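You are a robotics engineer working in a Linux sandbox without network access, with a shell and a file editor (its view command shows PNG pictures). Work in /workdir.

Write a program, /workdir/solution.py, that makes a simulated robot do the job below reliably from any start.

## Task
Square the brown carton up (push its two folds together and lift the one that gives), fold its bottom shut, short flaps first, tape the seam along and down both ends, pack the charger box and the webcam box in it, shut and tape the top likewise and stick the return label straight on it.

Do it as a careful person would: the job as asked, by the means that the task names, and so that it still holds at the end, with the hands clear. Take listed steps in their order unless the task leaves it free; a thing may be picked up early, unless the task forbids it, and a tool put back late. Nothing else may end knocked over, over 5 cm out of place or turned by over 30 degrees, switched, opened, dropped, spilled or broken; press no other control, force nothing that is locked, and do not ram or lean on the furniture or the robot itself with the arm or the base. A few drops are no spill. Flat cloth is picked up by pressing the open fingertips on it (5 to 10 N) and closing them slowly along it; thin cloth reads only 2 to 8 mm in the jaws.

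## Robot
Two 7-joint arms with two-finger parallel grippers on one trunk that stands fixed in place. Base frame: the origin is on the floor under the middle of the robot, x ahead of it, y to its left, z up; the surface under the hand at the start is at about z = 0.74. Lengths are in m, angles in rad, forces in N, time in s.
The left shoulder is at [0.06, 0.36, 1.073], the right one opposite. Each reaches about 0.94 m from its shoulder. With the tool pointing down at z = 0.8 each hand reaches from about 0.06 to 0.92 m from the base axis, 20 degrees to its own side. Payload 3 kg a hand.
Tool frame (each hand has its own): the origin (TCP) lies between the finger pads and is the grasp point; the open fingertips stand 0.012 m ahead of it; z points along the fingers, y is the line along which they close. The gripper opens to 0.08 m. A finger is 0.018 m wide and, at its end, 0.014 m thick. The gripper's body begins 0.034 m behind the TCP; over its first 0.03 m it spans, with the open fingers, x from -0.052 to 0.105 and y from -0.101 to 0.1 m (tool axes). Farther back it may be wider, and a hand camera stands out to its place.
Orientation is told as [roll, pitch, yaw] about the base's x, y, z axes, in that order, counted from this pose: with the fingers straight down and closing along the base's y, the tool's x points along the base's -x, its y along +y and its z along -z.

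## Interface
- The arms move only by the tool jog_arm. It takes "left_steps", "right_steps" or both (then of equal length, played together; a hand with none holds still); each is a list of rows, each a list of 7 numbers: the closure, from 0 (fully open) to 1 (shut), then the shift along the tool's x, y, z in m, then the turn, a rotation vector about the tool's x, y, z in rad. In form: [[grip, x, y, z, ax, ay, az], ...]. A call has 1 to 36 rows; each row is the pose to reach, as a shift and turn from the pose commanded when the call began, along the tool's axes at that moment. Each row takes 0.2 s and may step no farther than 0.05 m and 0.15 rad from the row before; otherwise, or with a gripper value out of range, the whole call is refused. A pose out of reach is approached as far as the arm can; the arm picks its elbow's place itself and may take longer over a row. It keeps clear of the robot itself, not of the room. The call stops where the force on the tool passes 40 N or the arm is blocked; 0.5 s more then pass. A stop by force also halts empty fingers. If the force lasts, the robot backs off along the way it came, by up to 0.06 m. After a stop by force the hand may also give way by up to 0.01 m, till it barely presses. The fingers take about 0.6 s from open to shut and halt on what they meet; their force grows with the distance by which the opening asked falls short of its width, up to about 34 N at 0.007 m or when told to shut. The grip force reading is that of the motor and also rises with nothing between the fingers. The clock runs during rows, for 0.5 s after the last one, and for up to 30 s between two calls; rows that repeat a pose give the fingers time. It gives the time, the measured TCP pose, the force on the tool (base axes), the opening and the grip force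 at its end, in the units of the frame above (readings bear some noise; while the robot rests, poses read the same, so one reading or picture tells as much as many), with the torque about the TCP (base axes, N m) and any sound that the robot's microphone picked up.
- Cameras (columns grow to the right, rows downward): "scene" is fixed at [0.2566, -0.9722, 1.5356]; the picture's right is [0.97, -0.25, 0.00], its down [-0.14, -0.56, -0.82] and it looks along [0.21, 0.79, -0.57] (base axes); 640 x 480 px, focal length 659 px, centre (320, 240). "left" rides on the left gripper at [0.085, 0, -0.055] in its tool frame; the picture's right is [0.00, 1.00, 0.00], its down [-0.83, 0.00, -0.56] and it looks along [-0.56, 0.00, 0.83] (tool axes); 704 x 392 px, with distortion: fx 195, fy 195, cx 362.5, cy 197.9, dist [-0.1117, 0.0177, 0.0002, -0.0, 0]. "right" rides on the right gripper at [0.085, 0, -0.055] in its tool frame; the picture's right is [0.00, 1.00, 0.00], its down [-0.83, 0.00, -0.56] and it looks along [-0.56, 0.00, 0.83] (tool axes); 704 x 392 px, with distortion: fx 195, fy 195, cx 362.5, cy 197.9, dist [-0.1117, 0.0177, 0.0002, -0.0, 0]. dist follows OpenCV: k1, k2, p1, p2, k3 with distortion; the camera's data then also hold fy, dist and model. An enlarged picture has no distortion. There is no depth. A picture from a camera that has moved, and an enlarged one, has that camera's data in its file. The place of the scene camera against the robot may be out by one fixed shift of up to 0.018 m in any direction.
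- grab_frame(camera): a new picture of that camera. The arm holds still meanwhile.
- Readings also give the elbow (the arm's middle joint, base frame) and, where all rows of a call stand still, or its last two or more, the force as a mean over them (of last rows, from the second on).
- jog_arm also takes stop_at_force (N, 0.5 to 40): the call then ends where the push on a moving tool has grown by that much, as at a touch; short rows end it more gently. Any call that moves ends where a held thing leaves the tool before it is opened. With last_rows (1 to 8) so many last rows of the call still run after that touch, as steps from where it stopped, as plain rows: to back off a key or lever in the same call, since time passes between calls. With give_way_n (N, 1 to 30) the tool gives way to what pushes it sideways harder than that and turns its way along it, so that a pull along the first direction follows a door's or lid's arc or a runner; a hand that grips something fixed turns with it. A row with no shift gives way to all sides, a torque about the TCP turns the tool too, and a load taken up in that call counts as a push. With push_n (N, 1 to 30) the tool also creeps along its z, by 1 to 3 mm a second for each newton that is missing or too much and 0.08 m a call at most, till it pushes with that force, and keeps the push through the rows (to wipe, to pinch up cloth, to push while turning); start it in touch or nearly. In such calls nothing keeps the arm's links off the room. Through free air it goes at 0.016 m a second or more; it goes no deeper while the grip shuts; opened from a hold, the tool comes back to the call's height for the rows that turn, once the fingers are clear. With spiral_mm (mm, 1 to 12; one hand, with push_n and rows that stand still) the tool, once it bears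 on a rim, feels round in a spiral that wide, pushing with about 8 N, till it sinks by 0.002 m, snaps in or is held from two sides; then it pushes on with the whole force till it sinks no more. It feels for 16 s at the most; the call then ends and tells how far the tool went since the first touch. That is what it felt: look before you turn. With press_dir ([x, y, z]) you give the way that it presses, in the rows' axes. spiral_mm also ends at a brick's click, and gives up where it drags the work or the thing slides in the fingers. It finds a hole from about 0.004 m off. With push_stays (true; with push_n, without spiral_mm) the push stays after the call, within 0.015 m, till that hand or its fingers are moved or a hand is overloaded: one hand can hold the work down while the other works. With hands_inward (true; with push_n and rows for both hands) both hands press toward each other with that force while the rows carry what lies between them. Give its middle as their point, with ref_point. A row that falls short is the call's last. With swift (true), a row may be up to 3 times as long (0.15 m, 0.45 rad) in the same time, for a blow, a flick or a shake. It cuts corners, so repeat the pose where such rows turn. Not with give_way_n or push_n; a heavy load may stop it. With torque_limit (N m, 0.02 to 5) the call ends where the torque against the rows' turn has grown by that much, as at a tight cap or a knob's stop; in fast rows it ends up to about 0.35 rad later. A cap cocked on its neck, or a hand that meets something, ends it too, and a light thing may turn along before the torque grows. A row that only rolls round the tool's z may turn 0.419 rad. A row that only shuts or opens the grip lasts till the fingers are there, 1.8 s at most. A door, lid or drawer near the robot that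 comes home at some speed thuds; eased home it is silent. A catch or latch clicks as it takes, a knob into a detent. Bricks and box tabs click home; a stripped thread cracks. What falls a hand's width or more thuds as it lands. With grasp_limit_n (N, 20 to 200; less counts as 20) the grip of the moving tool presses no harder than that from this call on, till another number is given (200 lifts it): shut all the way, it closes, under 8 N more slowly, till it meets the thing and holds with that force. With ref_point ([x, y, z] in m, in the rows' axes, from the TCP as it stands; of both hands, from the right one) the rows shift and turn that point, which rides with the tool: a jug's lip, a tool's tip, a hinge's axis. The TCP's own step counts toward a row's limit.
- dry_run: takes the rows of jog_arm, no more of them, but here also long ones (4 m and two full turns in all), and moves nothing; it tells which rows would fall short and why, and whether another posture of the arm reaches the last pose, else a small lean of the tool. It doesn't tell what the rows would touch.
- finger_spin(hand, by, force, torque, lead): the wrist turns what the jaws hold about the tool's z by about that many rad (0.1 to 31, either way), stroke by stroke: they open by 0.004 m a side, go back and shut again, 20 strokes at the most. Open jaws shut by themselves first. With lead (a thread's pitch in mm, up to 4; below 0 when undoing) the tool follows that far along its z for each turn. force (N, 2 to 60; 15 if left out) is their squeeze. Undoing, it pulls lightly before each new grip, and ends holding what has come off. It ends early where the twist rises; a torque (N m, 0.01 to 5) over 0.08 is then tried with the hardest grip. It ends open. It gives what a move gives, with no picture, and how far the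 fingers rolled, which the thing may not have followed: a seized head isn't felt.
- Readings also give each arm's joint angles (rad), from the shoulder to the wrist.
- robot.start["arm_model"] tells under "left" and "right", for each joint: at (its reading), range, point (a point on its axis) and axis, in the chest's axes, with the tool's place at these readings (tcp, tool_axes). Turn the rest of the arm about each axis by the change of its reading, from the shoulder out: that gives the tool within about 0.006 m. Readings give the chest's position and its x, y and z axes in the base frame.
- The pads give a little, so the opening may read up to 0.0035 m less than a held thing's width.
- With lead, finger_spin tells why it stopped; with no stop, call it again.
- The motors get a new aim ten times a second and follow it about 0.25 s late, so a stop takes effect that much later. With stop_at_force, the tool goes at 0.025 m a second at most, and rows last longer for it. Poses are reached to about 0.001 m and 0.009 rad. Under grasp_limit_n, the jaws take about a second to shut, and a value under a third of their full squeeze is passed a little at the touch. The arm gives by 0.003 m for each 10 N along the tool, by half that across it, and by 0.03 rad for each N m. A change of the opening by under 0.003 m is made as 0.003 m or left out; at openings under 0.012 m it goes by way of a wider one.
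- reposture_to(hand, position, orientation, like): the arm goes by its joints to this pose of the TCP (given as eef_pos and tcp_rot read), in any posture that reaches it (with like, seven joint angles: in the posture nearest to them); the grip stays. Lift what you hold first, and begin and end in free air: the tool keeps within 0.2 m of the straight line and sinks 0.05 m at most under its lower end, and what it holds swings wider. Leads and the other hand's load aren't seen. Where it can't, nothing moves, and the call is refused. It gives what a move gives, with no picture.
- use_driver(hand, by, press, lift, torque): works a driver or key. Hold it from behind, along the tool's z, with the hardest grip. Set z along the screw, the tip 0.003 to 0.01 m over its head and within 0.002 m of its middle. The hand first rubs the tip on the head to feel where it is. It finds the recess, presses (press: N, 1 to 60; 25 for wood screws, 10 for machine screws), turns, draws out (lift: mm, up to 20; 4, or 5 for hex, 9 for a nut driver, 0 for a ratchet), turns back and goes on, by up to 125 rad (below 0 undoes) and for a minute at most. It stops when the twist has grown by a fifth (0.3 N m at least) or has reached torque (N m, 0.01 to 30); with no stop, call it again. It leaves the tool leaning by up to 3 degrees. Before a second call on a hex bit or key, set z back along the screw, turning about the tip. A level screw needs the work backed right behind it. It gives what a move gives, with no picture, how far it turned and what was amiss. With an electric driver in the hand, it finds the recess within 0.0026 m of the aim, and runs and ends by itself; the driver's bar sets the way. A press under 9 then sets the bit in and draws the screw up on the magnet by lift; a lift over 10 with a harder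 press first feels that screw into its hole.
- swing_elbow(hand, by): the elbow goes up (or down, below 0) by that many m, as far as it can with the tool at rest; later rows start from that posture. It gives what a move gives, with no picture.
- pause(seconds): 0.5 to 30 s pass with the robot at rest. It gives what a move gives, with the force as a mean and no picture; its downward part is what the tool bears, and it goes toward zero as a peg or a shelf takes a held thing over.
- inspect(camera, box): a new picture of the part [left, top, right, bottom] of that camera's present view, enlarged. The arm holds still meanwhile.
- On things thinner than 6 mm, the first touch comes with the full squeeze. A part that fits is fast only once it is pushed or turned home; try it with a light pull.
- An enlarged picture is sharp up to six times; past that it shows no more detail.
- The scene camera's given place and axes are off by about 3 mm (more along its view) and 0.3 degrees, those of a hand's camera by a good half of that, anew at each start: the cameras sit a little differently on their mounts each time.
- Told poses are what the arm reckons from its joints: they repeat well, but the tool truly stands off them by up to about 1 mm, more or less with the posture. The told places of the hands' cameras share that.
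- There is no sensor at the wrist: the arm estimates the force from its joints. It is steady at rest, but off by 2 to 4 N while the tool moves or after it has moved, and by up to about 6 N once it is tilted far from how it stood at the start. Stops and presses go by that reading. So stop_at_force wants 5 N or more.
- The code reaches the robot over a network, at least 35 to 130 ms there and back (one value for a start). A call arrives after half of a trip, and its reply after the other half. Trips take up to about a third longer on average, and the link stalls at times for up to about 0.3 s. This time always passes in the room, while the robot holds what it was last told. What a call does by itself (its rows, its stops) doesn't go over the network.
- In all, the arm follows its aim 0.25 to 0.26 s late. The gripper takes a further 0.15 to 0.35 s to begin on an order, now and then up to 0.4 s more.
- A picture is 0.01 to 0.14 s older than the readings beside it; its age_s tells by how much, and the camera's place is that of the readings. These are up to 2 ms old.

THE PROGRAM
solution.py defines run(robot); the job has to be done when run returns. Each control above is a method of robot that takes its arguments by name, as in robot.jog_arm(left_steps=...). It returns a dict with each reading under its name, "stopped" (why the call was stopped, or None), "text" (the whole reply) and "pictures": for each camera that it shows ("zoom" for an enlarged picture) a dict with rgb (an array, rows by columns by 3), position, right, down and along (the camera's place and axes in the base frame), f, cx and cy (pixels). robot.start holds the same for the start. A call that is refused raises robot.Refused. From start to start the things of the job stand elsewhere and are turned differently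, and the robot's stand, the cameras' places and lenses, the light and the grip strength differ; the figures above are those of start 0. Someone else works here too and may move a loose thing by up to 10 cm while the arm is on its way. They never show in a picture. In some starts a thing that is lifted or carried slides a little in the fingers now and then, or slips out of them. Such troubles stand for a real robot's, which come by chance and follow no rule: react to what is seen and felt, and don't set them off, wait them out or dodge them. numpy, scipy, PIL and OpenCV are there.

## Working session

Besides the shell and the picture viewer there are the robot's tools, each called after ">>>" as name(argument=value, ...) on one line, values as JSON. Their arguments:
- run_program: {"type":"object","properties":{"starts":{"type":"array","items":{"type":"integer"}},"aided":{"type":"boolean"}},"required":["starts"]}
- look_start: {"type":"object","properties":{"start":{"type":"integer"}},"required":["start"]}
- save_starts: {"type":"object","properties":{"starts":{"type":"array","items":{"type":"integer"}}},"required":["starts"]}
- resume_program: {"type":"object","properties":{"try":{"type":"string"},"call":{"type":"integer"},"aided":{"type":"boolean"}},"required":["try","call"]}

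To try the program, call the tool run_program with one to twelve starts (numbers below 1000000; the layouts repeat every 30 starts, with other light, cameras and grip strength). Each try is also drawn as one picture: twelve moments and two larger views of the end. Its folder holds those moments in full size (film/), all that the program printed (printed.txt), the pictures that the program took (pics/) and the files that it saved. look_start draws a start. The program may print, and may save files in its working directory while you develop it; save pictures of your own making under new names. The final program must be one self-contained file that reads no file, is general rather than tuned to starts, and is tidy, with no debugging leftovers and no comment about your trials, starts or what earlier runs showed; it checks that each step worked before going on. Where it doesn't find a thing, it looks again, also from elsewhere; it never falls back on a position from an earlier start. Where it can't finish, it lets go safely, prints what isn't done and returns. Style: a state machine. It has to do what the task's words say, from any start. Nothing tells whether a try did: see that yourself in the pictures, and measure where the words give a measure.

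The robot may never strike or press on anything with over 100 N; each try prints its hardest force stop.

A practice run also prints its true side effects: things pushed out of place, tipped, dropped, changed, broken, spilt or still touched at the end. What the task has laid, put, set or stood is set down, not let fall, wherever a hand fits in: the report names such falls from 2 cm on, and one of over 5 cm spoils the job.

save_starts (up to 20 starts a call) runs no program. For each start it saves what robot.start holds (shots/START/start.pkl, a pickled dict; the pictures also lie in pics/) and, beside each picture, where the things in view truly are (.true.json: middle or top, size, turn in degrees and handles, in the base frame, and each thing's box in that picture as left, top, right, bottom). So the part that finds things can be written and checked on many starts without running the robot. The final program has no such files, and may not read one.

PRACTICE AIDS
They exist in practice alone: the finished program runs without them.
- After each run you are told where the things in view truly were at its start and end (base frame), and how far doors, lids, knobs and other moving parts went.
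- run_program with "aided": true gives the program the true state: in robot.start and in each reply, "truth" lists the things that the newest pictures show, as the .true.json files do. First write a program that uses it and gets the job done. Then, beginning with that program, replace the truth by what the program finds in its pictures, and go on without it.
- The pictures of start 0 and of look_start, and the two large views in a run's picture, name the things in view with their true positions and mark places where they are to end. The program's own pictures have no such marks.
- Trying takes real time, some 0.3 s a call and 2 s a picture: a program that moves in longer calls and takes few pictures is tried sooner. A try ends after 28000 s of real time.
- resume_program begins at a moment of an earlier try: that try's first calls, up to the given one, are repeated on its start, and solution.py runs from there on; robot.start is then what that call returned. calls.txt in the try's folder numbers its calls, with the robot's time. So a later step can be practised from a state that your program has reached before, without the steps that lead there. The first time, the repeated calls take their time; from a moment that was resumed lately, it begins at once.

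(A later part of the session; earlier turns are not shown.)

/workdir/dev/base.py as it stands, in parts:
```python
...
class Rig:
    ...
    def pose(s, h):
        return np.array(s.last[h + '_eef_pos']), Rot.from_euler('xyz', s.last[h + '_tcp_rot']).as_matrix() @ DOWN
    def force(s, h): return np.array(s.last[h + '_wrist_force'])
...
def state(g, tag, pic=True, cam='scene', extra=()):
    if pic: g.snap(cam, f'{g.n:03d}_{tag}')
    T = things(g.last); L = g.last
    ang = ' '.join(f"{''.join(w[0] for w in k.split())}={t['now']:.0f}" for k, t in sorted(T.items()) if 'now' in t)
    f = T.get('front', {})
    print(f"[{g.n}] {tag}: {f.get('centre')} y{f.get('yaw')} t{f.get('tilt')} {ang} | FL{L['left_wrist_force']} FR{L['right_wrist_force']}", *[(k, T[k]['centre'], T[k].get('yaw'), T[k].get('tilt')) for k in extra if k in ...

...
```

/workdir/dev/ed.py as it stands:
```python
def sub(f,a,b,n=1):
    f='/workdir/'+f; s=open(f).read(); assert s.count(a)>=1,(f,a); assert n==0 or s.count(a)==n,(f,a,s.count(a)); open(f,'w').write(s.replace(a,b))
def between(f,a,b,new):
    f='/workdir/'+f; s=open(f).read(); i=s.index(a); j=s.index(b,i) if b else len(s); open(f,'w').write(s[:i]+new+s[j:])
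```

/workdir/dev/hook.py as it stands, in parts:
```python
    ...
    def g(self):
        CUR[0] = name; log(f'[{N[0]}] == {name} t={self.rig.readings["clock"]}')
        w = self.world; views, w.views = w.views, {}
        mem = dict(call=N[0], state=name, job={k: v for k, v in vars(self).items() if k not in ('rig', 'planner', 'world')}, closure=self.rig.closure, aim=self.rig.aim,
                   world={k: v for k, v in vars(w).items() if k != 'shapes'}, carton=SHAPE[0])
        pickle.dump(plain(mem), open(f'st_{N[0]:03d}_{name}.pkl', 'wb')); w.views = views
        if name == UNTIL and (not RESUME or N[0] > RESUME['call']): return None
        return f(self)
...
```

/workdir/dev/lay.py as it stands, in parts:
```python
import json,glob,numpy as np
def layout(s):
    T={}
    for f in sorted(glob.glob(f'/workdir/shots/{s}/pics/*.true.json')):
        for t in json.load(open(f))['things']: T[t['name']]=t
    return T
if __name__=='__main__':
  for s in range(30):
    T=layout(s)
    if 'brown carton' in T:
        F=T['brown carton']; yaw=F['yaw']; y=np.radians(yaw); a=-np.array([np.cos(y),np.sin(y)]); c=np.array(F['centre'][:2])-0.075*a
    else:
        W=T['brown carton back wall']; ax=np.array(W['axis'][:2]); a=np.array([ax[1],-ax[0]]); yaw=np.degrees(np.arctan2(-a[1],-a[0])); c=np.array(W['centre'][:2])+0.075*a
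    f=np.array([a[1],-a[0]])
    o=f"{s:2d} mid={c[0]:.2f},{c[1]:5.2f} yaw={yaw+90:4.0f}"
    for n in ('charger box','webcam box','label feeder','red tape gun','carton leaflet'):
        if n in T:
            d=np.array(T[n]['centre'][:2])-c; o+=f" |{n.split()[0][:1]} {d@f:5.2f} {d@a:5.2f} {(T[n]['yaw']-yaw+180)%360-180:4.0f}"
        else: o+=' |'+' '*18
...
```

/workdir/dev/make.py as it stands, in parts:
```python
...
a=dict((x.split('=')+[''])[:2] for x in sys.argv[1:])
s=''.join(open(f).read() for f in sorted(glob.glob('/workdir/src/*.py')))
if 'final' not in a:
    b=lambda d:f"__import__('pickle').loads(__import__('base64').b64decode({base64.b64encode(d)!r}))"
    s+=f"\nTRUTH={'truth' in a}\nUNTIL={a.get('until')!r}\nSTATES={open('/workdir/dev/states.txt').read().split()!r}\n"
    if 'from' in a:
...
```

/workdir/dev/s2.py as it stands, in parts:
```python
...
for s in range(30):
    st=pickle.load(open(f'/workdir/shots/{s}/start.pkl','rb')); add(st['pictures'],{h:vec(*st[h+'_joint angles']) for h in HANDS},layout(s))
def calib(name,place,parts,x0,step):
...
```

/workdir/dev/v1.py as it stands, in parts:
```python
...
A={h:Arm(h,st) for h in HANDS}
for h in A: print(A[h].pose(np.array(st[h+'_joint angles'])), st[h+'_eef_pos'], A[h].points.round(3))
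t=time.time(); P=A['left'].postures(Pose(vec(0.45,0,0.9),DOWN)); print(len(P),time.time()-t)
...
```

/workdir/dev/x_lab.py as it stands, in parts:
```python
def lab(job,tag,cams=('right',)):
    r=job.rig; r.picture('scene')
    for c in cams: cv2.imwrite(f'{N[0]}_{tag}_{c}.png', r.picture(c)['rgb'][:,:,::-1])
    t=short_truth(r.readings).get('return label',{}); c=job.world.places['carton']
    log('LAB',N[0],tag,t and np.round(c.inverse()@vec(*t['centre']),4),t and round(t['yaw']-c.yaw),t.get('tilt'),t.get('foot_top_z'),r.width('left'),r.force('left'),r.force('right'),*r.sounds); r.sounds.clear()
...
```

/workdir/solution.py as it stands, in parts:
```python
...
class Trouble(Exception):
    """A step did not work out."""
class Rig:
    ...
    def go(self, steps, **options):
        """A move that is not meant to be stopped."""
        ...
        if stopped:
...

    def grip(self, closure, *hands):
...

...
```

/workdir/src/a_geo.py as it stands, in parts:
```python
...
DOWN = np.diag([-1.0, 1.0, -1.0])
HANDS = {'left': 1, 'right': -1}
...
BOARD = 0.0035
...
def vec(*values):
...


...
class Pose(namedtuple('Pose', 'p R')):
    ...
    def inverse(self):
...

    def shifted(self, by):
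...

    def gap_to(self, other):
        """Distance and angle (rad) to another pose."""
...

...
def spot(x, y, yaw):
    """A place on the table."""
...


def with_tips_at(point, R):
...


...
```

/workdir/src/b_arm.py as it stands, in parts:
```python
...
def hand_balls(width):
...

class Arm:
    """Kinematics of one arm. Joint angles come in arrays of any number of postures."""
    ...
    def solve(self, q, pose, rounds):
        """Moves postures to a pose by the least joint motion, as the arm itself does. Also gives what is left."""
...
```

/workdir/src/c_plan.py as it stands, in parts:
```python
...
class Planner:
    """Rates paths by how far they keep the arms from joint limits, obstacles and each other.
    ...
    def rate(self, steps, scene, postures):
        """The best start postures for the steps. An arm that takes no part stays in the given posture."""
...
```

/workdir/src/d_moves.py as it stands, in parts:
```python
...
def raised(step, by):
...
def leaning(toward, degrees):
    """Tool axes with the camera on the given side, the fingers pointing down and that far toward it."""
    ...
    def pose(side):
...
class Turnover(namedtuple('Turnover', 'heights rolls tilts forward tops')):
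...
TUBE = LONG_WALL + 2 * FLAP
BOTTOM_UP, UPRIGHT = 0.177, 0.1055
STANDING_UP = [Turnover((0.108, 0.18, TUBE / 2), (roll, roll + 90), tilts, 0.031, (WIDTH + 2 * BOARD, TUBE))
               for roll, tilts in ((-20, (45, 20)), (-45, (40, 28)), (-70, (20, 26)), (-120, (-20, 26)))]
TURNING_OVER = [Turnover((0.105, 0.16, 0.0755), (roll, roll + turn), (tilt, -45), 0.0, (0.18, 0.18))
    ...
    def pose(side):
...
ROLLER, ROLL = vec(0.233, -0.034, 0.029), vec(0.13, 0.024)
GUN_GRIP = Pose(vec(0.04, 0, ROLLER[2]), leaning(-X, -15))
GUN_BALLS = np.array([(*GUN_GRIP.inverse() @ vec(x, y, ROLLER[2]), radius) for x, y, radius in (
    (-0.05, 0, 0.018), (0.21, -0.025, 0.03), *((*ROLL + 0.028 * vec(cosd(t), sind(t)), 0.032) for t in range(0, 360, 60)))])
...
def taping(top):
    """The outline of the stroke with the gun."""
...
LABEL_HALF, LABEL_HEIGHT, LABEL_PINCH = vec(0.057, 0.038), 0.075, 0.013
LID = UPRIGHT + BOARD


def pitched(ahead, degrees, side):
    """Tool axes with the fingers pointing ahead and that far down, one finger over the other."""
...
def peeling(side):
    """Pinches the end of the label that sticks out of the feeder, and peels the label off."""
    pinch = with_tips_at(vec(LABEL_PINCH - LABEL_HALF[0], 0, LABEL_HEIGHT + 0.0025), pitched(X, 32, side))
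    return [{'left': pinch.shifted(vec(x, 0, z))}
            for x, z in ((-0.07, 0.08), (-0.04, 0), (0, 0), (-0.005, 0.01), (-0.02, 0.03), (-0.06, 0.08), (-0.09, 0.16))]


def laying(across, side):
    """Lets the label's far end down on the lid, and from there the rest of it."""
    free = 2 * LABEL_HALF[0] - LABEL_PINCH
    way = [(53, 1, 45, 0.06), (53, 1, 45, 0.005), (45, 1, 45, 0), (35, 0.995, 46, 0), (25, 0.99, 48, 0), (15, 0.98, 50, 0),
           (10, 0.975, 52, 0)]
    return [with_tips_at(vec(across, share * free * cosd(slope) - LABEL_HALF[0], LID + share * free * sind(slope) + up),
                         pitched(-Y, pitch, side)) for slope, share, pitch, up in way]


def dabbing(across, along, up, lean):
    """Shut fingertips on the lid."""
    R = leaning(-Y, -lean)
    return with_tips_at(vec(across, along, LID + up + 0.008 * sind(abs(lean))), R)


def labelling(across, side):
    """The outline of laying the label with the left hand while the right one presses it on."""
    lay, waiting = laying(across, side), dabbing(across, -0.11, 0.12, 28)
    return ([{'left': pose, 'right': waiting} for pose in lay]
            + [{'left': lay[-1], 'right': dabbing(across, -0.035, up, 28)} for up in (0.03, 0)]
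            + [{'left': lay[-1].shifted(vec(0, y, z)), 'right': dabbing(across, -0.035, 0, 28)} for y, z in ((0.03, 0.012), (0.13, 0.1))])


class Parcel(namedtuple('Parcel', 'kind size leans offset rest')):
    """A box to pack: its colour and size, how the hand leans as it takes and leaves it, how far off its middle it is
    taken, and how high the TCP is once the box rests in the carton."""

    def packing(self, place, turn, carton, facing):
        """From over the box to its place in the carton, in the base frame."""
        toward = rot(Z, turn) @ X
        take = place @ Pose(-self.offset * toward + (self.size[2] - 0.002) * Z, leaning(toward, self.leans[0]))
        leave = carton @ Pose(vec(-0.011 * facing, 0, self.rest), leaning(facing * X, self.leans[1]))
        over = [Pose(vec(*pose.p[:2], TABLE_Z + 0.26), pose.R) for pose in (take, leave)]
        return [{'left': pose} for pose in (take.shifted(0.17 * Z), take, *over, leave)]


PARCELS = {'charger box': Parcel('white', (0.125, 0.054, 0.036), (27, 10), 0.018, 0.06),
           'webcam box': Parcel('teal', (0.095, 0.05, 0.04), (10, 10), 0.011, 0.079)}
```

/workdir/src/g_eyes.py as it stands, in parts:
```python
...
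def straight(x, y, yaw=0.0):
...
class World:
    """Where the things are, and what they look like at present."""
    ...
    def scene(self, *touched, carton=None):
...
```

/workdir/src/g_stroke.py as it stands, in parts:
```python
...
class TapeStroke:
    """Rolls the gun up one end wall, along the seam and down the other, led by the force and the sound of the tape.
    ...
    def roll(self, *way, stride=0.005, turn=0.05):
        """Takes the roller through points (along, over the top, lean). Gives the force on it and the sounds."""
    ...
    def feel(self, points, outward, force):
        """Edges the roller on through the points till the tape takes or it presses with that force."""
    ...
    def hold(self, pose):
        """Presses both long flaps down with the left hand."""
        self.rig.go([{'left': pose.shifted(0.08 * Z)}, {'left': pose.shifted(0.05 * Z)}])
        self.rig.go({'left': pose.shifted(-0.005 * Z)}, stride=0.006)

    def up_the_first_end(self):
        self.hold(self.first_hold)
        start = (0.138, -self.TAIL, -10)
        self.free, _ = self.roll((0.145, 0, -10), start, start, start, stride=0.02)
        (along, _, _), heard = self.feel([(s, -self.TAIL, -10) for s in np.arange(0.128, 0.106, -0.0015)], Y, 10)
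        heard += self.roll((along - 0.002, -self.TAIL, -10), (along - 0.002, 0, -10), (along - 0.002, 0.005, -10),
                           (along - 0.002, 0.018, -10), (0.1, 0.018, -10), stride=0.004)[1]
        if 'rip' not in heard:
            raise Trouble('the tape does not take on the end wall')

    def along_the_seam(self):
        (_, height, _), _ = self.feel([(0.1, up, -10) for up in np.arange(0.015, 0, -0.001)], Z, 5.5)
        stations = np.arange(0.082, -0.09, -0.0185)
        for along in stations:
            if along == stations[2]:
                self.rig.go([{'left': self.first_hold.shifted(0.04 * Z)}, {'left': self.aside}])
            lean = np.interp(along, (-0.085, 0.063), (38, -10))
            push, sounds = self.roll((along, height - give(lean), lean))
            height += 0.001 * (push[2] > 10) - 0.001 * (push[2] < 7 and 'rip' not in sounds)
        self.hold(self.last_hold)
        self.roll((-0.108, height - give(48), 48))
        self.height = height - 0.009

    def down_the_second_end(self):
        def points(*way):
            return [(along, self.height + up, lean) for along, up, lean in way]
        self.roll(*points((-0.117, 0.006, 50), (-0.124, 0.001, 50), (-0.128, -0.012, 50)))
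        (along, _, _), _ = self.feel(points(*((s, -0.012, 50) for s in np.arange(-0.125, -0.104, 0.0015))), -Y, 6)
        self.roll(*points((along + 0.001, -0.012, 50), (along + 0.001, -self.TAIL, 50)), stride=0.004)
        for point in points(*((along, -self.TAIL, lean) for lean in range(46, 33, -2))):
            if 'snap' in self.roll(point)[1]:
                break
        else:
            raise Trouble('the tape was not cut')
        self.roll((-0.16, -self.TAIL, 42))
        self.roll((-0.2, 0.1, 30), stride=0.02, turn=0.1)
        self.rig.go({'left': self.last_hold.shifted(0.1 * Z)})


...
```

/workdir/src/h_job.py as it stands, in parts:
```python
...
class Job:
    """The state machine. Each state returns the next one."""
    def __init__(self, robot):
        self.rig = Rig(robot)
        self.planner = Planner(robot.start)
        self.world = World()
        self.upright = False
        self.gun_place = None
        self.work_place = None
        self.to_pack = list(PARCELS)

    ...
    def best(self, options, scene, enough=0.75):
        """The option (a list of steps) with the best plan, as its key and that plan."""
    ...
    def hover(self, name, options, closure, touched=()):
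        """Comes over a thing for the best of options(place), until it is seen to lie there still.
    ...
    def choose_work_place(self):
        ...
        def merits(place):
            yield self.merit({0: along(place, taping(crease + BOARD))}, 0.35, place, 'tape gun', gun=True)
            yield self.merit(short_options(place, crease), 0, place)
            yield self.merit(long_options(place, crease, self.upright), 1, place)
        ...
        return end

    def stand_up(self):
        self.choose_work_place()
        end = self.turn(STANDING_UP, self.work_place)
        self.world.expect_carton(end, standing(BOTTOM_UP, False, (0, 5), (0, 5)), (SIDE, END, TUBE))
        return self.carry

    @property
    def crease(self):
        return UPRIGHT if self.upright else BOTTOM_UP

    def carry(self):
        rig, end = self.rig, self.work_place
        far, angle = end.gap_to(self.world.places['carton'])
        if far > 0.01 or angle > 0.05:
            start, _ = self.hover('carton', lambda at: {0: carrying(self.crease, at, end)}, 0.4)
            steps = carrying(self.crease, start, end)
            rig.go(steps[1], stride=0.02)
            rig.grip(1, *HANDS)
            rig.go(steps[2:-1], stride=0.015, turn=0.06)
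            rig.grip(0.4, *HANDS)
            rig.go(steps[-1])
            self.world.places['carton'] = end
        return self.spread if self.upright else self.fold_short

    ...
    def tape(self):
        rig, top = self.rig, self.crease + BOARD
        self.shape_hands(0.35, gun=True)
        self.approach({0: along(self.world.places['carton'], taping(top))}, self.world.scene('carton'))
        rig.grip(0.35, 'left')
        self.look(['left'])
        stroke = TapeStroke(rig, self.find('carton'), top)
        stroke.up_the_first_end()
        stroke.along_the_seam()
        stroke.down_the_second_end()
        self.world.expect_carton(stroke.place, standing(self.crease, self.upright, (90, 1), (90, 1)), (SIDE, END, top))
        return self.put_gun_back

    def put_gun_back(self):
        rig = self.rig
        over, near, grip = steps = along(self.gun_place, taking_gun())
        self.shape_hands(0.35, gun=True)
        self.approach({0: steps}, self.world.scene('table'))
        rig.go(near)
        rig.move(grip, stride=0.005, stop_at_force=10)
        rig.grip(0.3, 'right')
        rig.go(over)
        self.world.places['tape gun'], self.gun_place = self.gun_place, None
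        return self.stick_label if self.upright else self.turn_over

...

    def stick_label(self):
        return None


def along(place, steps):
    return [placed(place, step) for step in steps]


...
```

View /workdir/tmp/m.png

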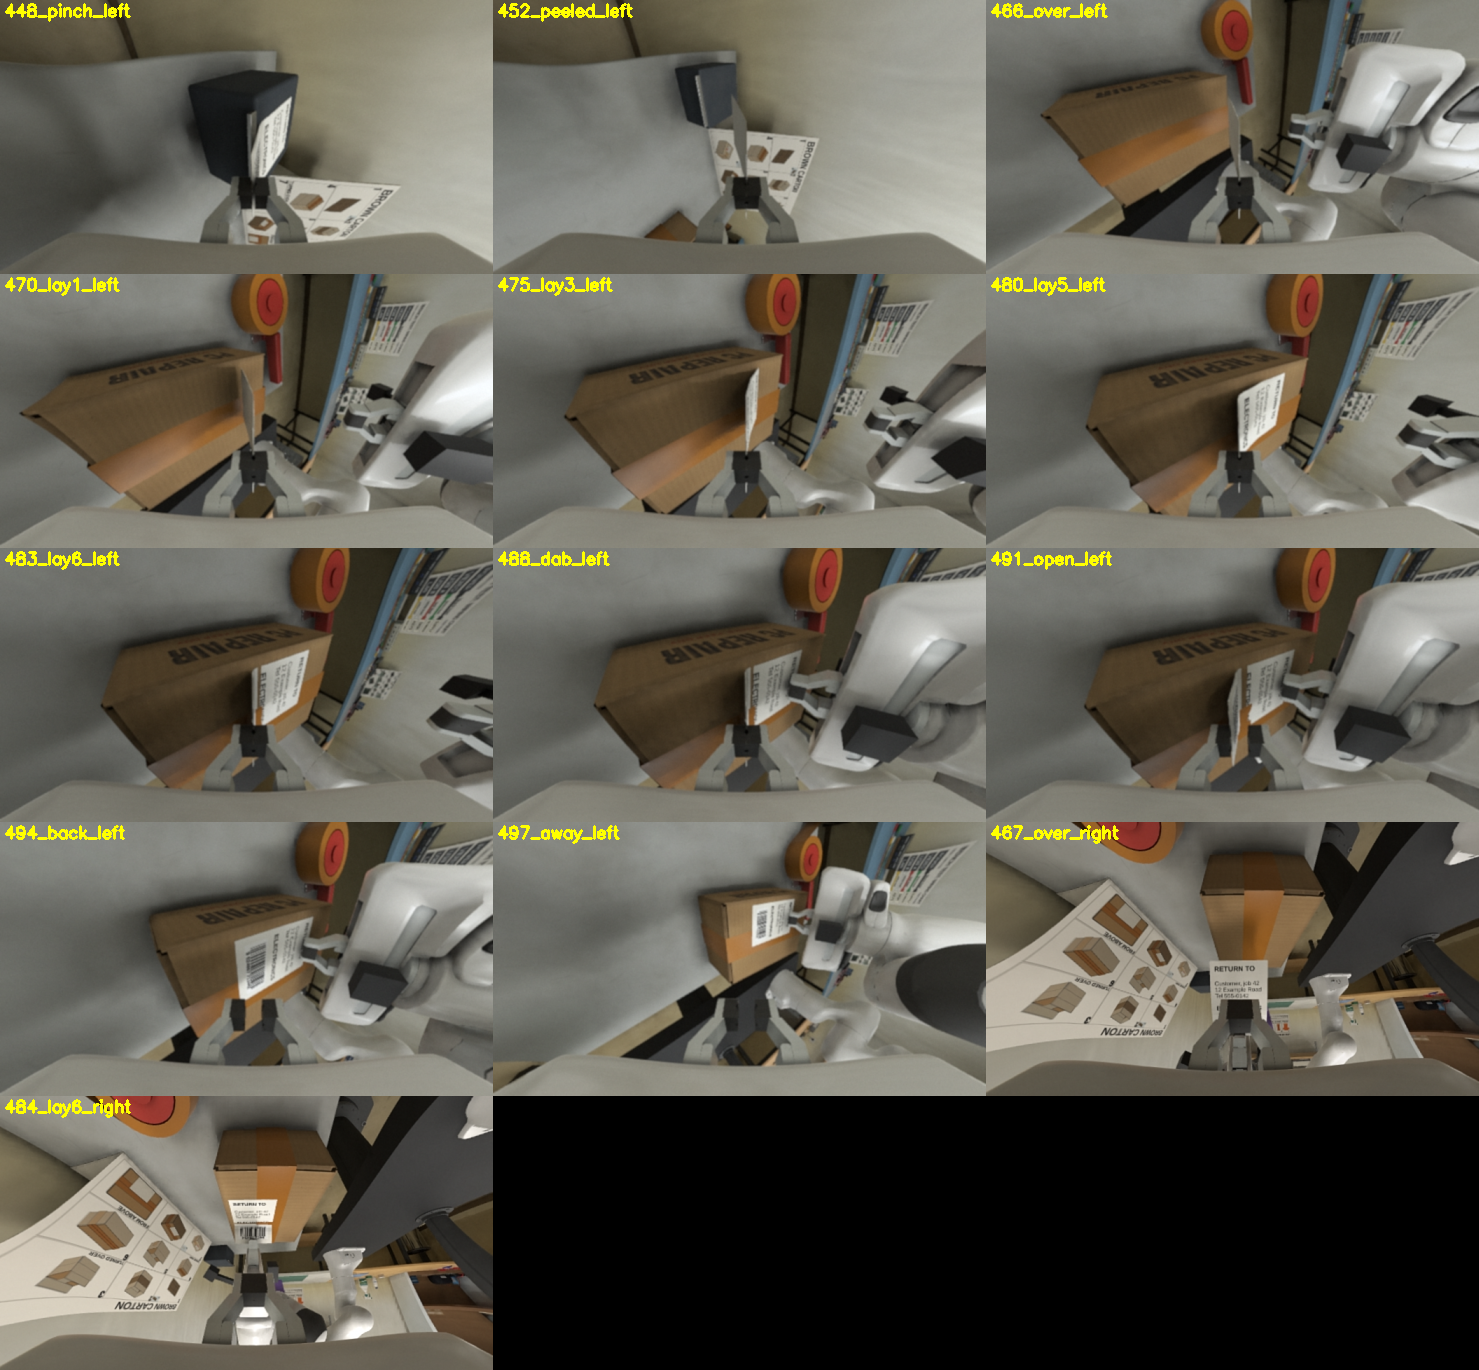

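```bash
cd /workdir
PYTHONPATH=dev python - <<'E'
from ed import *
sub('src/d_moves.py',"LID = UPRIGHT + BOARD\n","")
sub('src/d_moves.py',"BOTTOM_UP, UPRIGHT = 0.177, 0.1055\n","BOTTOM_UP, UPRIGHT = 0.177, 0.1055\nBOTTOM, LID = 0.179, 0.105\n")
sub('src/d_moves.py',"vec(LABEL_PINCH - LABEL_HALF[0], 0, LABEL_HEIGHT + 0.0025)","vec(LABEL_PINCH - LABEL_HALF[0], 0, LABEL_HEIGHT + 0.007)")
between('src/d_moves.py',"def laying(","def dabbing(",'''def laying(across, side):
    """Lets the label's far end down on the lid, and from there the rest of it."""
    way = ((0, 0.145, 45), (0, 0.09, 45), (0.01, 0.075, 45), (0.021, 0.062, 46), (0.03, 0.046, 48), (0.035, 0.03, 50),
           (0.036, 0.021, 52))
    return [with_tips_at(vec(across, along, LID + up), pitched(-Y, pitch, side)) for along, up, pitch in way]


''')
between('src/d_moves.py',"def labelling(","class Parcel(",'''def labelling(across, side):
    """The left hand lays the label, the right one holds it down, and the left one draws its fingers off it."""
    lay, waiting, holding_down = laying(across, side), dabbing(across, -0.11, 0.12, 28), dabbing(across, -0.035, -0.002, 28)
    return ([{'left': pose, 'right': waiting} for pose in lay]
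            + [{'left': lay[-1], 'right': holding_down.shifted(up * Z)} for up in (0.03, 0)]
            + [{'left': lay[-1].shifted(vec(0, y, z)), 'right': holding_down} for y, z in ((0.03, 0.012), (0.13, 0.1))])


def smoothing(across):
    """Dabs the label down from end to end."""
    return [{'right': dabbing(across, along, up, 5)} for along in np.linspace(-0.048, 0.048, 6) for up in (0.008, -0.003, -0.003, 0.008)]


''')
sub('src/h_job.py',"rig, top = self.rig, self.crease + BOARD","rig, top = self.rig, self.top")
sub('src/h_job.py',"taping(crease + BOARD)","taping(self.top)")
sub('src/h_job.py',"    def carry(self):","""    @property
    def top(self):
        return LID if self.upright else BOTTOM

    def carry(self):""")
between('src/h_job.py',"    def stick_label(self):","def along(",'''    def take_label(self):
        rig = self.rig
        place, self.label_side = self.hover('label', lambda at: {side: along(at, peeling(side)) for side in (1, -1)}, 0.62, ['table'])
        steps = along(place, peeling(self.label_side))
        rig.go(steps[1], stride=0.02)
        rig.go(steps[2], stride=0.01)
        rig.grip(1, 'left')
        rig.go(steps[3:], stride=0.006)
        return self.stick_label

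    def stick_label(self):
        rig, side = self.rig, self.label_side
        place, across = self.hover('carton', lambda at: {x: along(at, labelling(x, side)) for x in (0.031, -0.031)}, 1)
        *lay, press, slide_off, away = along(place, labelling(across, side))
        rig.go(lay[1], stride=0.015)
        rig.go([*lay[2:], press], stride=0.005)
        rig.grip(0.85, 'left')
        rig.go(slide_off, stride=0.004)
        rig.go(away, stride=0.015)
        dabs = along(place, smoothing(across))
        for closure in (1, 0.5):
            rig.go([raised(dabs[0], 0.01)] * 4, closure=closure)
            rig.go(dabs, stride=0.008)
        rig.go(raised(dabs[-1], 0.1))
        return None


''')
sub('src/h_job.py',"return self.stick_label if self.upright else self.turn_over","return self.take_label if self.upright else self.turn_over")
sub('src/h_job.py',"        self.gun_place = None\n        self.work_place","        self.gun_place = None\n        self.label_side = None\n        self.work_place")
between('src/g_stroke.py',"    def down_the_second_end","        for point in points(*((along, -self.TAIL, lean)",'''    def down_the_second_end(self):
        def points(*way):
            return [(along, self.height + up, lean) for along, up, lean in way]
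        clear = (-0.134, -0.012, 50)
        self.free += self.roll(*points((-0.117, 0.006, 50), (-0.124, 0.001, 50), clear, clear, clear))[0]
        (along, _, _), _ = self.feel(points(*((s, -0.012, 50) for s in np.arange(-0.1295, -0.11, 0.0015))), -Y, 4.5)
        along += 0.002
        self.roll(*points((along, -0.012, 50), (along, -self.TAIL + 0.001, 50)), stride=0.004)
''')
sub('src/g_stroke.py',"self.height = height - 0.009","self.height = height - 0.0125")
sub('src/g_stroke.py',"(0.1, up, -10) for up in np.arange(0.015, 0, -0.001)","(0.1, up, -10) for up in np.arange(0.018, 0.002, -0.001)")
sub('src/g_stroke.py',"(along - 0.002, 0.018, -10), (0.1, 0.018, -10)","(along - 0.002, 0.021, -10), (0.1, 0.021, -10)")
sub('src/g_stroke.py',"(along - 0.002, 0.005, -10)","(along - 0.002, 0.008, -10)")
sub('src/g_stroke.py',"(-0.117, 0.006, 50), (-0.124, 0.001, 50)","(-0.117, 0.009, 50), (-0.124, 0.004, 50)")
sub('src/g_stroke.py',"pose.shifted(-0.005 * Z)","pose.shifted(-0.0035 * Z)")
sub('src/g_stroke.py',"""            raise Trouble('the tape does not take on the end wall')
""","""            raise Trouble('the tape does not take on the end wall')
        self.place = self.place @ straight(0, along - 0.119)
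""")
E
echo "survey make_room square stand_up carry fold_short fold_long take_gun tape put_gun_back turn_over spread pack take_label stick_label" > dev/states.txt; python dev/lay.py | cut -c1-150
```

```text
 0 mid=0.52,-0.11 yaw=  21 |c  0.03  0.29  165 |w  0.17  0.21  119 |l  0.31  0.18  -25 |                   |c  0.26 -0.12  -21 
 1 mid=0.51,-0.22 yaw=  -2 |c -0.13  0.27  -12 |w  0.05  0.29  102 |                   |                   |c  0.24 -0.02    2 
 2 mid=0.42,-0.23 yaw=   0 |c -0.10  0.30  106 |w  0.05  0.28 -134 |l  0.21  0.32    0 |r  0.03 -0.30   92 |c  0.29 -0.00    0 [0.361, -0.546]
 3 mid=0.50,-0.09 yaw= -11 |c -0.18  0.29 -113 |w -0.03  0.36   68 |l  0.11  0.35   11 |r  0.06 -0.28  103 |c  0.25  0.06   11 [0.411, -0.397]
 4 mid=0.46,-0.18 yaw=  -5 |c -0.13  0.28 -166 |w  0.02  0.31  -28 |l  0.17  0.33    9 |r  0.02 -0.26  102 |c  0.25  0.02    4 [0.36, -0.468]
 5 mid=0.39,-0.22 yaw=  15 |c  0.02  0.28  154 |w  0.16  0.26  -98 |l  0.32  0.22  -33 |r -0.01 -0.27   75 |c  0.29 -0.16  -13 [0.353, -0.496]
 6 mid=0.53,-0.19 yaw=  -3 |c -0.19  0.24  164 |w -0.07  0.27  114 |l  0.10  0.27    8 |                   |c  0.22 -0.02    4 
 7 mid=0.49,-0.10 yaw=   5 |c -0.03  0.28  -76 |w  0.15  0.30   36 |l  0.32  0.30    2 |r  0.03 -0.26   77 |c  0.31 -0.01   -6 [0.447, -0.36]
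 8 mid=0.54,-0.19 yaw=  -1 |c -0.17  0.28 -170 |w  0.02  0.30   -9 |l  0.19  0.30    0 |r -0.02 -0.29   95 |c  0.22  0.01    1 [0.423, -0.501]
 9 mid=0.44,-0.14 yaw=  -6 |c -0.11  0.29   -5 |w  0.01  0.33  156 |l  0.15  0.34    6 |r  0.05 -0.28   98 |c  0.27  0.04    6 [0.361, -0.446]
10 mid=0.48,-0.21 yaw=  18 |c  0.07  0.34  153 |w  0.21  0.26  -98 |l  0.36  0.23  -15 |r  0.02 -0.30   76 |c  0.30 -0.07  -18 [0.495, -0.507]
11 mid=0.47,-0.19 yaw=  -5 |c -0.14  0.27  137 |w  0.02  0.28    1 |l  0.15  0.31    6 |r -0.00 -0.28   98 |c  0.24  0.03    6 [0.348, -0.488]
12 mid=0.50,-0.24 yaw=  -7 |c -0.16  0.34  -75 |w -0.09  0.24 -118 |l  0.05  0.33   19 |                   |c  0.26 -0.02    7 
13 mid=0.47,-0.23 yaw=   0 |c -0.07  0.26 -101 |w  0.09  0.25    0 |l  0.21  0.32    0 |r  0.03 -0.30   92 |c  0.29 -0.00    0 [0.411, -0.547]
14 mid=0.48,-0.14 yaw=  17 |c -0.02  0.27  -98 |w  0.17  0.26  169 |l  0.32  0.23  -11 |r -0.06 -0.28   71 |c  0.26 -0.11  -16 [0.402, -0.441]
15 mid=0.44,-0.21 yaw=   1 |c -0.07  0.35  138 |w  0.05  0.29 -180 |l  0.15  0.35   -1 |                   |c  0.26  0.05   -3 
16 mid=0.47,-0.13 yaw=   0 |c -0.08  0.30    4 |w  0.02  0.33 -162 |l  0.21  0.32    0 |                   |c  0.29 -0.00    0 
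17 mid=0.39,-0.14 yaw=   1 |c  0.01  0.31   10 |w  0.10  0.28  168 |l  0.27  0.30   11 |r  0.04 -0.27   93 |c  0.32  0.00   -2 [0.338, -0.434]
18 mid=0.42,-0.13 yaw=   0 |c -0.09  0.33   -6 |w  0.02  0.37  -82 |l  0.21  0.32    0 |                   |c  0.29 -0.00    0 
19 mid=0.41,-0.06 yaw= -10 |c -0.15  0.25   17 |w -0.02  0.26 -131 |l  0.15  0.31   17 |                   |c  0.28  0.03   11 
20 mid=0.40,-0.16 yaw=  11 |c  0.02  0.30   89 |w  0.18  0.28  -27 |l  0.34  0.22   -1 |r -0.01 -0.30   70 |c  0.30 -0.08  -11 [0.358, -0.464]
21 mid=0.50,-0.19 yaw= -18 |c -0.13  0.30  172 |w  0.01  0.31  -80 |                   |r  0.12 -0.25  106 |c  0.29  0.10   17 [0.445, -0.481]
22 mid=0.46,-0.20 yaw=   6 |c -0.03  0.31  175 |w  0.10  0.33 -120 |l  0.24  0.29  -10 |                   |c  0.29 -0.01   -6 
23 mid=0.58,-0.11 yaw= -45 |c -0.09  0.30   -5 |w  0.01  0.30  -94 |                   |r  0.06 -0.30   96 |c  0.32 -0.01    0 [0.325, -0.317]
24 mid=0.41,-0.13 yaw= -11 |c -0.14  0.27   15 |w  0.08  0.29   62 |l  0.20  0.36   15 |r  0.10 -0.27   92 |c  0.30  0.07   10 [0.355, -0.41]
25 mid=0.38,-0.26 yaw=   8 |c -0.02  0.33 -158 |w  0.15  0.29 -111 |                   |r  0.05 -0.29   82 |c  0.30 -0.01  -13 [0.373, -0.553]
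26 mid=0.47,-0.23 yaw=   0 |c  0.02  0.25  -67 |w  0.04  0.34   90 |l  0.21  0.32    0 |r  0.03 -0.30   92 |c  0.29 -0.00    0 [0.411, -0.547]
27 mid=0.48,-0.11 yaw=  23 |c -0.01  0.33  153 |w  0.07  0.26  -13 |l  0.31  0.19   -9 |r -0.09 -0.25   80 |c  0.25 -0.13  -23 [0.408, -0.421]
28 mid=0.43,-0.19 yaw=   1 |c -0.10  0.28  -83 |w  0.03  0.32 -167 |l  0.19  0.30  -10 |r  0.01 -0.29   87 |c  0.28  0.01   -1 [0.348, -0.492]
29 mid=0.42,-0.18 yaw=   0 |c -0.08  0.29    4 |w  0.05  0.31   33 |l  0.21  0.32    0 |                   |c  0.29 -0.00    0 
```

```bash
cd /workdir; cat > dev/off.py <<'E'
"""offline plan chain: off.py layouts..."""
import sys,glob,pickle,time,os
sys.path.insert(0,'/workdir/dev')
from lay import layout
exec(''.join(open(f).read() for f in sorted(glob.glob('/workdir/src/*.py'))))
np.set_printoptions(precision=2,suppress=True,linewidth=200)
def world_of(s):
    fs=[f for f in sorted(glob.glob('/workdir/runs/*/st_*_make_room.pkl')) if int(f.split('start')[1].split('/')[0])%30==s]
    if fs: return {k:Pose(v[1],v[2]) for k,v in pickle.load(open(fs[-1],'rb'))['world']['places'].items()}
    T=layout(s); P={}
    L=T['carton leaflet']; lf=spot(*L['centre'][:2],L['yaw']+90); P['leaflet']=lf@straight(-0.076,0); P['table']=lf@straight(-0.185,0)
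    if 'brown carton' in T: F=T['brown carton']; P['carton']=spot(*F['centre'][:2],F['yaw']+90)@straight(0,-0.075)
    else:
        W=T['brown carton back wall']; ax=W['axis']; P['carton']=spot(*W['centre'][:2],math.degrees(math.atan2(ax[1],ax[0])))@straight(0,0.075)
        if abs(P['carton'].yaw)>90: P['carton']=spot(*W['centre'][:2],P['carton'].yaw+180)@straight(0,0.075)
    for n in PARCELS: P[n]=spot(*T[n]['centre'][:2],T[n]['yaw'])
    G=T.get('red tape gun'); P['tape gun']=spot(*G['handles'][0][:2],G['yaw']) if G else P['table']@straight(-0.163,-0.316,2)
    G=T.get('return label'); P['label']=spot(*G['centre'][:2],G['yaw']+90) if G else P['table']@straight(0.076,0.315)
    return P
class Fake:
    class Refused(Exception): pass
    def __init__(s,n):
        s.start=pickle.load(open(f'/workdir/shots/{n}/start.pkl','rb')); s.arms={h:Arm(h,s.start) for h in HANDS}
        s.q={h:vec(*s.start[h+'_joint angles']) for h in HANDS}; s.aim={h:s.arms[h].pose(s.q[h]) for h in HANDS}; s.calls=0
    def rep(s):
        r={'stopped':None}; s.calls+=1
        for h in HANDS:
            p=s.arms[h].pose(s.q[h]); r.update({h+'_eef_pos':p.p,h+'_tcp_rot':Rotation.from_matrix(p.R@DOWN).as_euler('xyz'),h+'_joint angles':s.q[h],h+'_width':0.022})
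        return r
    def jog_arm(s,**a):
        for h in HANDS:
            base=s.aim[h]
            for row in a.get(h+'_steps',[]):
                s.aim[h]=base@Pose(vec(*row[1:4]),Rotation.from_rotvec(row[4:]).as_matrix()); s.q[h]=s.arms[h].solve(s.q[h][None],s.aim[h],2)[0][0]
        return s.rep()
    def pause(s,seconds): return s.rep()
    def reposture_to(s,hand,position,like,orientation):
        s.q[hand]=vec(*like); s.aim[hand]=s.arms[hand].pose(s.q[hand]); return s.rep()
OUT=[]
def spy(w,name):
    if name not in w.places: w.places[name]=TRUE[name]
    return True
World.spy=spy; Job.look=lambda *a,**k:None
def squeeze(j,step,gap,*a): j.rig.go(step(-0.004)); return -0.004
Job.squeeze=squeeze
_roll=TapeStroke.roll
TapeStroke.roll=lambda t,*w,**k:(_roll(t,*w,**k)[0]*0,['rip','snap'])
TapeStroke.feel=lambda t,pts,*a:(pts[len(pts)//2],['rip'])
for n in dir(Job):
    if n.startswith('check_') or n.startswith('verify'): setattr(Job,n,lambda *a,**k:None)
_ap=Job.approach
def ap(j,options,scene):
    key,plan=j.best(options,scene)
    if plan.merit<LIM: OUT.append(f'{CUR[0]}={plan.merit:.2f}({"".join(c for c in plan.why if c not in "(),\'0123456789")[:14].strip()})')
    return _ap(j,options,scene)
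Job.approach=ap
_route=Planner.route
def route(p,*a):
    r=_route(p,*a)
    if r[0]<0.5: OUT.append(f'route:{CUR[0]}={r[0]:.2f}')
    return r
Planner.route=route
CUR=[None]; LIM=float(os.environ.get('LIM',0.4))
def one(n):
    global TRUE
    TRUE=world_of(n); OUT.clear(); t=time.time(); job=Job(Fake(n)); state=job.survey; f=lambda p:f'{p.p[0]:.2f},{p.p[1]:.2f},{p.yaw:.0f}'
    try:
        while state:
            CUR[0]=state.__name__; old=job.world.places.get('carton'); state=state(); new=job.world.places.get('carton')
            if CUR[0] in('make_room','stand_up','carry','turn_over','shove') and old.gap_to(new)[0]>0.005: OUT.append(f'{CUR[0][:2]}>{f(new)}')
    except Trouble as e: OUT.append(f'TROUBLE {CUR[0]} {e}')
    return f'{n:2d} T{f(TRUE["table"])} {time.time()-t:.0f}s '+' '.join(OUT)
if __name__=='__main__':
    from multiprocessing import Pool
    with Pool(2) as p:
        for r in p.imap(one,[int(a) for a in sys.argv[1:]] or range(30)): print(r,flush=True)
E
export OMP_NUM_THREADS=1 OPENBLAS_NUM_THREADS=1; timeout 570 python dev/off.py 0 1 2 3 4 5 6 7 10 16 23 25 2>&1 | cut -c1-400
```

```text
 0 T0.62,-0.13,0 67s TROUBLE stand_up there is no place to work on the carton
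 1 T0.56,-0.24,0 25s st>0.45,-0.16,0 ca>0.43,-0.18,-32 tu>0.49,-0.16,0 ca>0.41,-0.18,-8
 2 T0.52,-0.23,0 40s ma>0.42,-0.21,0 st>0.48,-0.15,0 ca>0.39,-0.24,-32 tu>0.37,-0.23,0 ca>0.37,-0.17,-8
 3 T0.57,-0.08,0 14s ma>0.50,-0.07,-3 st>0.46,-0.12,0 ca>0.44,-0.16,-32 take_gun=-0.03(right carton) TROUBLE take_gun the arms have no room (right ('carton', 0))
 4 T0.52,-0.18,-1 58s ma>0.46,-0.15,3 square=0.14(right tape gun) stand_up=0.31(left joint lim) st>0.48,-0.22,-1 ca>0.39,-0.22,-25 take_gun=0.08(right own arm) put_gun_back=0.30(right carton) tu>0.37,-0.14,-1 ca>0.37,-0.19,-9
 5 T0.52,-0.30,2 158s ma>0.46,-0.19,-9 square=0.10(right tape gun) stand_up=0.35(right joint li) st>0.48,-0.23,1 ca>0.39,-0.25,-30 take_gun=0.14(right own arm) put_gun_back=0.24(right carton) turn_over=0.09(right tape gun) tu>0.39,-0.21,-14 tape=0.24(right leaflet) take_label=0.15(left joint lim)
 6 T0.57,-0.23,1 47s ma>0.51,-0.22,-3 st>0.46,-0.15,1 ca>0.44,-0.14,-31 tu>0.42,-0.23,1 ca>0.42,-0.17,-7
 7 T0.62,-0.08,-1 13s ma>0.49,-0.07,5 TROUBLE stand_up there is no place to work on the carton
10 T0.60,-0.18,0 55s ma>0.50,-0.20,26 TROUBLE stand_up there is no place to work on the carton
16 T0.57,-0.13,-0 33s st>0.46,-0.13,-0 ca>0.44,-0.14,-32 turn_over=0.38(right joint li) tu>0.46,-0.09,-0 ca>0.42,-0.18,-8
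23 T0.67,-0.22,-45 29s ma>0.59,-0.14,-29 square=0.38(left label) st>0.53,-0.19,-22 ca>0.50,-0.16,-53 take_gun=0.04(right joint li) put_gun_back=0.04(right joint li) TROUBLE turn_over there is no room to turn the carton
25 T0.49,-0.21,-5 139s make_room=0.38(other arm) st>0.46,-0.13,-3 ca>0.36,-0.17,-21 tu>0.38,-0.16,-3 ca>0.36,-0.21,-13 stick_label=0.39(right joint li)
```

```bash
cd /workdir; cat > dev/p4.py <<'E'
import sys; sys.argv=sys.argv[:1]
exec(open('/workdir/dev/off.py').read().split("if __name__")[0])
PL=Planner(pickle.load(open('/workdir/shots/16/start.pkl','rb')))
def world(T):
    w=World(); w.places={'table':T,'leaflet':T@straight(0.11,0)}; return w
def ab(why): return ''.join(w.strip("('")[0] for w in why.split()[:2])
def job(a):
    T,dx,y,top=a
    w=world(T); o=f'T{T.p[0]:.2f} x{T.p[0]+dx:.2f} y{y:.2f} top{top:.2f} '
    for flip,yaws in ((0,(-50,-35,-20)),(180,(-20,0,20,40,60))):
      o+=' |'
      for yaw in yaws:
        b=None
        for lean in (-35,-15,5):
            G=Pose(vec(0.04,0,ROLLER[2]),leaning(-X,lean)); D=GUN_GRIP.inverse()@G
            PL.tool_balls['right']=np.vstack([hand_balls(0.02),np.c_[D.inverse()@GUN_BALLS[:,:3],GUN_BALLS[:,3]]])
            S=spot(T.p[0]+dx,y,yaw+flip)
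            r=PL.rate([{'right':S@s['right']@D} for s in taping(top)],w.scene(),{**PL.parked})
            if b is None or r.merit>b[0].merit: b=r,lean
        o+=f' {b[0].merit:5.2f}{ab(b[0].why)}{b[1]:3d}'
    return o
if __name__=='__main__':
    from multiprocessing import Pool
    print(' '*28,'yaw -50 -35 -20 | flipped -20 0 20 40 60')
    with Pool(2) as p:
        for r in p.imap(job,[(T,dx,y,top) for T,ys in ((spot(0.625,-0.1,0),(-0.12,-0.02)),(spot(0.57,-0.15,0),(-0.15,-0.05)),(spot(0.51,-0.25,0),(-0.25,-0.15))) for dx in (-0.16,-0.09) for y in ys for top in (BOTTOM,LID)]): print(r)
E
export OMP_NUM_THREADS=1 OPENBLAS_NUM_THREADS=1; time python dev/p4.py
```

```text
                             yaw -50 -35 -20 | flipped -20 0 20 40 60
T0.62 x0.46 y-0.12 top0.18  |  0.79rj-15  0.91rw-15  0.44rl  5 | -1.00rr-35  0.33rj-15  0.84rj-35  0.81rj-35  0.35rj-35
T0.62 x0.46 y-0.12 top0.10  |  0.33ro-35  0.88rj-35  0.96rj-35 | -1.00rr-35  0.59rj-35  0.77rj-35  0.23rj-35  0.55rj-35
T0.62 x0.46 y-0.02 top0.18  |  0.68rj-15 -1.00rr-35 -1.00rr-35 |  0.06rj  5  0.58rj-15  0.40oa-15  0.83rj-35  0.84rj-35
T0.62 x0.46 y-0.02 top0.10  |  0.19rl-15 -1.00rr-35 -1.00rr-35 |  0.05rj  5  0.69rj-35 -0.79oa-35  0.35rj-35  0.40rj-35
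T0.62 x0.54 y-0.12 top0.18  | -1.00rr-35 -1.00rr-35 -1.00rr-35 |  0.54rj-35  0.87oa-35  0.92rj-35  0.88rj-35  0.56rj-35
T0.62 x0.54 y-0.12 top0.10  | -1.00rr-35 -1.00rr-35 -1.00rr-35 |  0.53rj-35  0.85rj-35  0.60rj-35  0.46rj-35  0.15rj-35
T0.62 x0.54 y-0.02 top0.18  | -1.00rr-35 -1.00rr-35 -1.00rr-35 |  0.41oa  5  0.66rj  5  0.81oa-35 -1.00rr-35  0.44rj-35
T0.62 x0.54 y-0.02 top0.10  | -1.00rr-35 -1.00rr-35 -1.00rr-35 |  0.58rj  5  0.59rj  5 -1.00rr-35  0.10rj-15 -1.00rr-35
T0.57 x0.41 y-0.15 top0.18  |  0.53ro-15  0.91rw-15  0.96rj-35 | -1.00rr-35 -1.00rr-35  0.34ro-35  0.50rj-35 -1.00rr-35
T0.57 x0.41 y-0.15 top0.10  |  0.20rl-15  0.78rj-35  0.95rj-35 | -1.00rr-35 -0.05ro-35  0.51rj-35  0.03rj-35 -0.07ro-35
T0.57 x0.41 y-0.05 top0.18  |  0.23rj-15  0.87rj-15  0.93rj-15 | -1.00rr-35  0.04rj-35  0.29rj-15  0.69rj-15  0.71rj-35
T0.57 x0.41 y-0.05 top0.10  |  0.14rj-15  0.55rj-35  0.92rj-35 | -1.00rr-35  0.04rj-35 -0.87oa-35  0.40rj-35  0.59ro-35
T0.57 x0.48 y-0.15 top0.18  | -0.11rw-35 -0.59rw-15 -0.89rl  5 | -1.00rr-35  0.66rj-35  0.80rj-35  0.78rj-35  0.26rj-35
T0.57 x0.48 y-0.15 top0.10  | -0.11rw-35  0.13rw-35  0.77rw-35 | -1.00rr-35  0.59ro-35  0.78rj-35  0.39rj-35  0.13ro-35
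T0.57 x0.48 y-0.05 top0.18  | -0.88rl  5 -1.00rr-35 -1.00rr-35 |  0.04rj-15  0.59rj-15  0.48rj-15  0.81rj-35  0.78rj-35
T0.57 x0.48 y-0.05 top0.10  | -0.11rw-35 -1.00rr-35 -1.00rr-35 |  0.04rj-15  0.73rj-35  0.06oa-35  0.28rj-35  0.39rl-35
T0.51 x0.35 y-0.25 top0.18  |  0.23ro-15  0.91rw-15  0.96rj-35 | -1.00rr-35 -1.00rr-35 -1.00rr-35 -1.00rr-35 -1.00rr-35
T0.51 x0.35 y-0.25 top0.10  |  0.20rl-15  0.82rj-35  0.95rj-35 | -1.00rr-35 -1.00rr-35 -1.00rr-35 -1.00rr-35 -1.00rr-35
T0.51 x0.35 y-0.15 top0.18  | -0.26ro  5  0.74ro-15  0.95rj-15 | -1.00rr-35 -1.00rr-35 -1.00rr-35 -0.44ro-35 -1.00rr-35
T0.51 x0.35 y-0.15 top0.10  | -0.65rl  5  0.43rj-35  0.89rj-35 | -1.00rr-35 -1.00rr-35 -1.00rr-35 -1.00rr-35 -1.00rr-35
T0.51 x0.42 y-0.25 top0.18  | -0.11rw-35  0.13rw-35  0.77rw-35 | -1.00rr-35 -0.79ro-35  0.09ro-35 -1.00rr-35 -1.00rr-35
T0.51 x0.42 y-0.25 top0.10  | -0.11rw-35  0.13rw-35  0.78rw-35 | -1.00rr-35  0.25rj-35 -1.00rr-35  0.07rj-35 -1.00rr-35
T0.51 x0.42 y-0.15 top0.18  | -0.11rw-35  0.13rw-35  0.77rw-35 | -1.00rr-35 -1.00rr-35  0.37rj-15  0.58rj-35 -1.00rr-35
T0.51 x0.42 y-0.15 top0.10  | -0.18ro-35  0.13rw-35  0.77rw-35 | -1.00rr-35  0.10ro-35  0.55rj-35  0.04rj-35 -0.08ro-35
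real	0m12.131s
user	0m22.382s
sys	0m0.235s
```

```bash
cd /workdir; cat > dev/p5.py <<'E'
import sys; sys.argv=sys.argv[:1]
exec(open('/workdir/dev/off.py').read().split("if __name__")[0])
PL=Planner(pickle.load(open('/workdir/shots/16/start.pkl','rb'))); PL.tool_balls=dict.fromkeys(HANDS,hand_balls(0.056))
def ab(why): return ''.join(w.strip("('")[0] for w in why.split()[:2])
for n in (4,5,17,23,25,11,7):
    P=world_of(n); w=World(); w.places={k:v for k,v in P.items() if k!='carton'}; g=P['tape gun']; o=f'{n} {g.p[:2]} {g.yaw:.0f} '
    for lean in (-15,-7,0):
      o+='|'
      for cam in (-1,1):
        G=Pose(vec(0.04,0,ROLLER[2]),leaning(cam*X,-cam*lean))
        for ups in (((0,0),),((0,0.2),(0,0)),((0.06,0.14),(0,0.05),(0,0))):
            r=PL.rate([{'right':g@G.shifted(vec(x,0,z))} for x,z in ups],w.scene('tape gun','table'),PL.parked); o+=f'{r.merit:5.2f}{ab(r.why)}'
    print(o)
E
export OMP_NUM_THREADS=1 OPENBLAS_NUM_THREADS=1; time python dev/p5.py
```

```text
4 [ 0.36 -0.47] 7 | 0.90rj 0.54rj 0.70rj 0.90rj 0.53rj 0.70rj| 0.85rj 0.68rj 0.74rj 0.85rj 0.61rj 0.65rj| 0.85rj 0.78rj 0.80rj 0.84rj 0.73ro 0.77ro
5 [ 0.35 -0.5 ] 0 | 0.90rj 0.57rj 0.73rj 0.90rj 0.56rj 0.69rj| 0.86rj 0.70rj 0.76rj 0.86rj 0.68rj 0.69ro| 0.86rj 0.78ro 0.81rj 0.84rj 0.76ro 0.80ro
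17 [ 0.34 -0.43] 4 | 0.87rj 0.24rj 0.56rj 0.86rj 0.24rj 0.46rj| 0.89rj 0.48rj 0.59rj 0.88rj 0.13rj 0.41rj| 0.78rj 0.54rj 0.68rj 0.76rj 0.35ro 0.46ro
23 [ 0.33 -0.32] -39 | 0.75rj 0.04rj 0.30rj 0.85rj-0.80ro 0.39rj| 0.88rj 0.24rj 0.38rj 0.88rj 0.19rj-0.36ro| 0.65rj 0.38rj 0.40rj 0.78rj 0.34rj 0.47rj
25 [ 0.37 -0.55] 0 | 0.92rj 0.80rj 0.86rj 0.92rj 0.80rj 0.84rj| 0.91rj 0.85rj 0.87rj 0.91rj 0.84rj 0.86rj| 0.91rj 0.88rj 0.89rj 0.90rj 0.87rj 0.89rj
11 [ 0.35 -0.49] 3 | 0.90rj 0.51rj 0.69rj 0.90rj 0.50rj 0.66rj| 0.85rj 0.66rj 0.73rj 0.85rj 0.66rj 0.63rj| 0.84rj 0.77rj 0.79rj 0.83rj 0.71rj 0.74ro
7 [ 0.45 -0.36] -8 | 0.93rj 0.85rj 0.89rj 0.93rj 0.84rj 0.89rj| 0.93rj 0.89rj 0.90rj 0.92rj 0.88rj 0.90rj| 0.93rj 0.91rj 0.92rj 0.93rj 0.90rj 0.91rj
real	0m3.575s
user	0m3.170s
sys	0m0.154s
```

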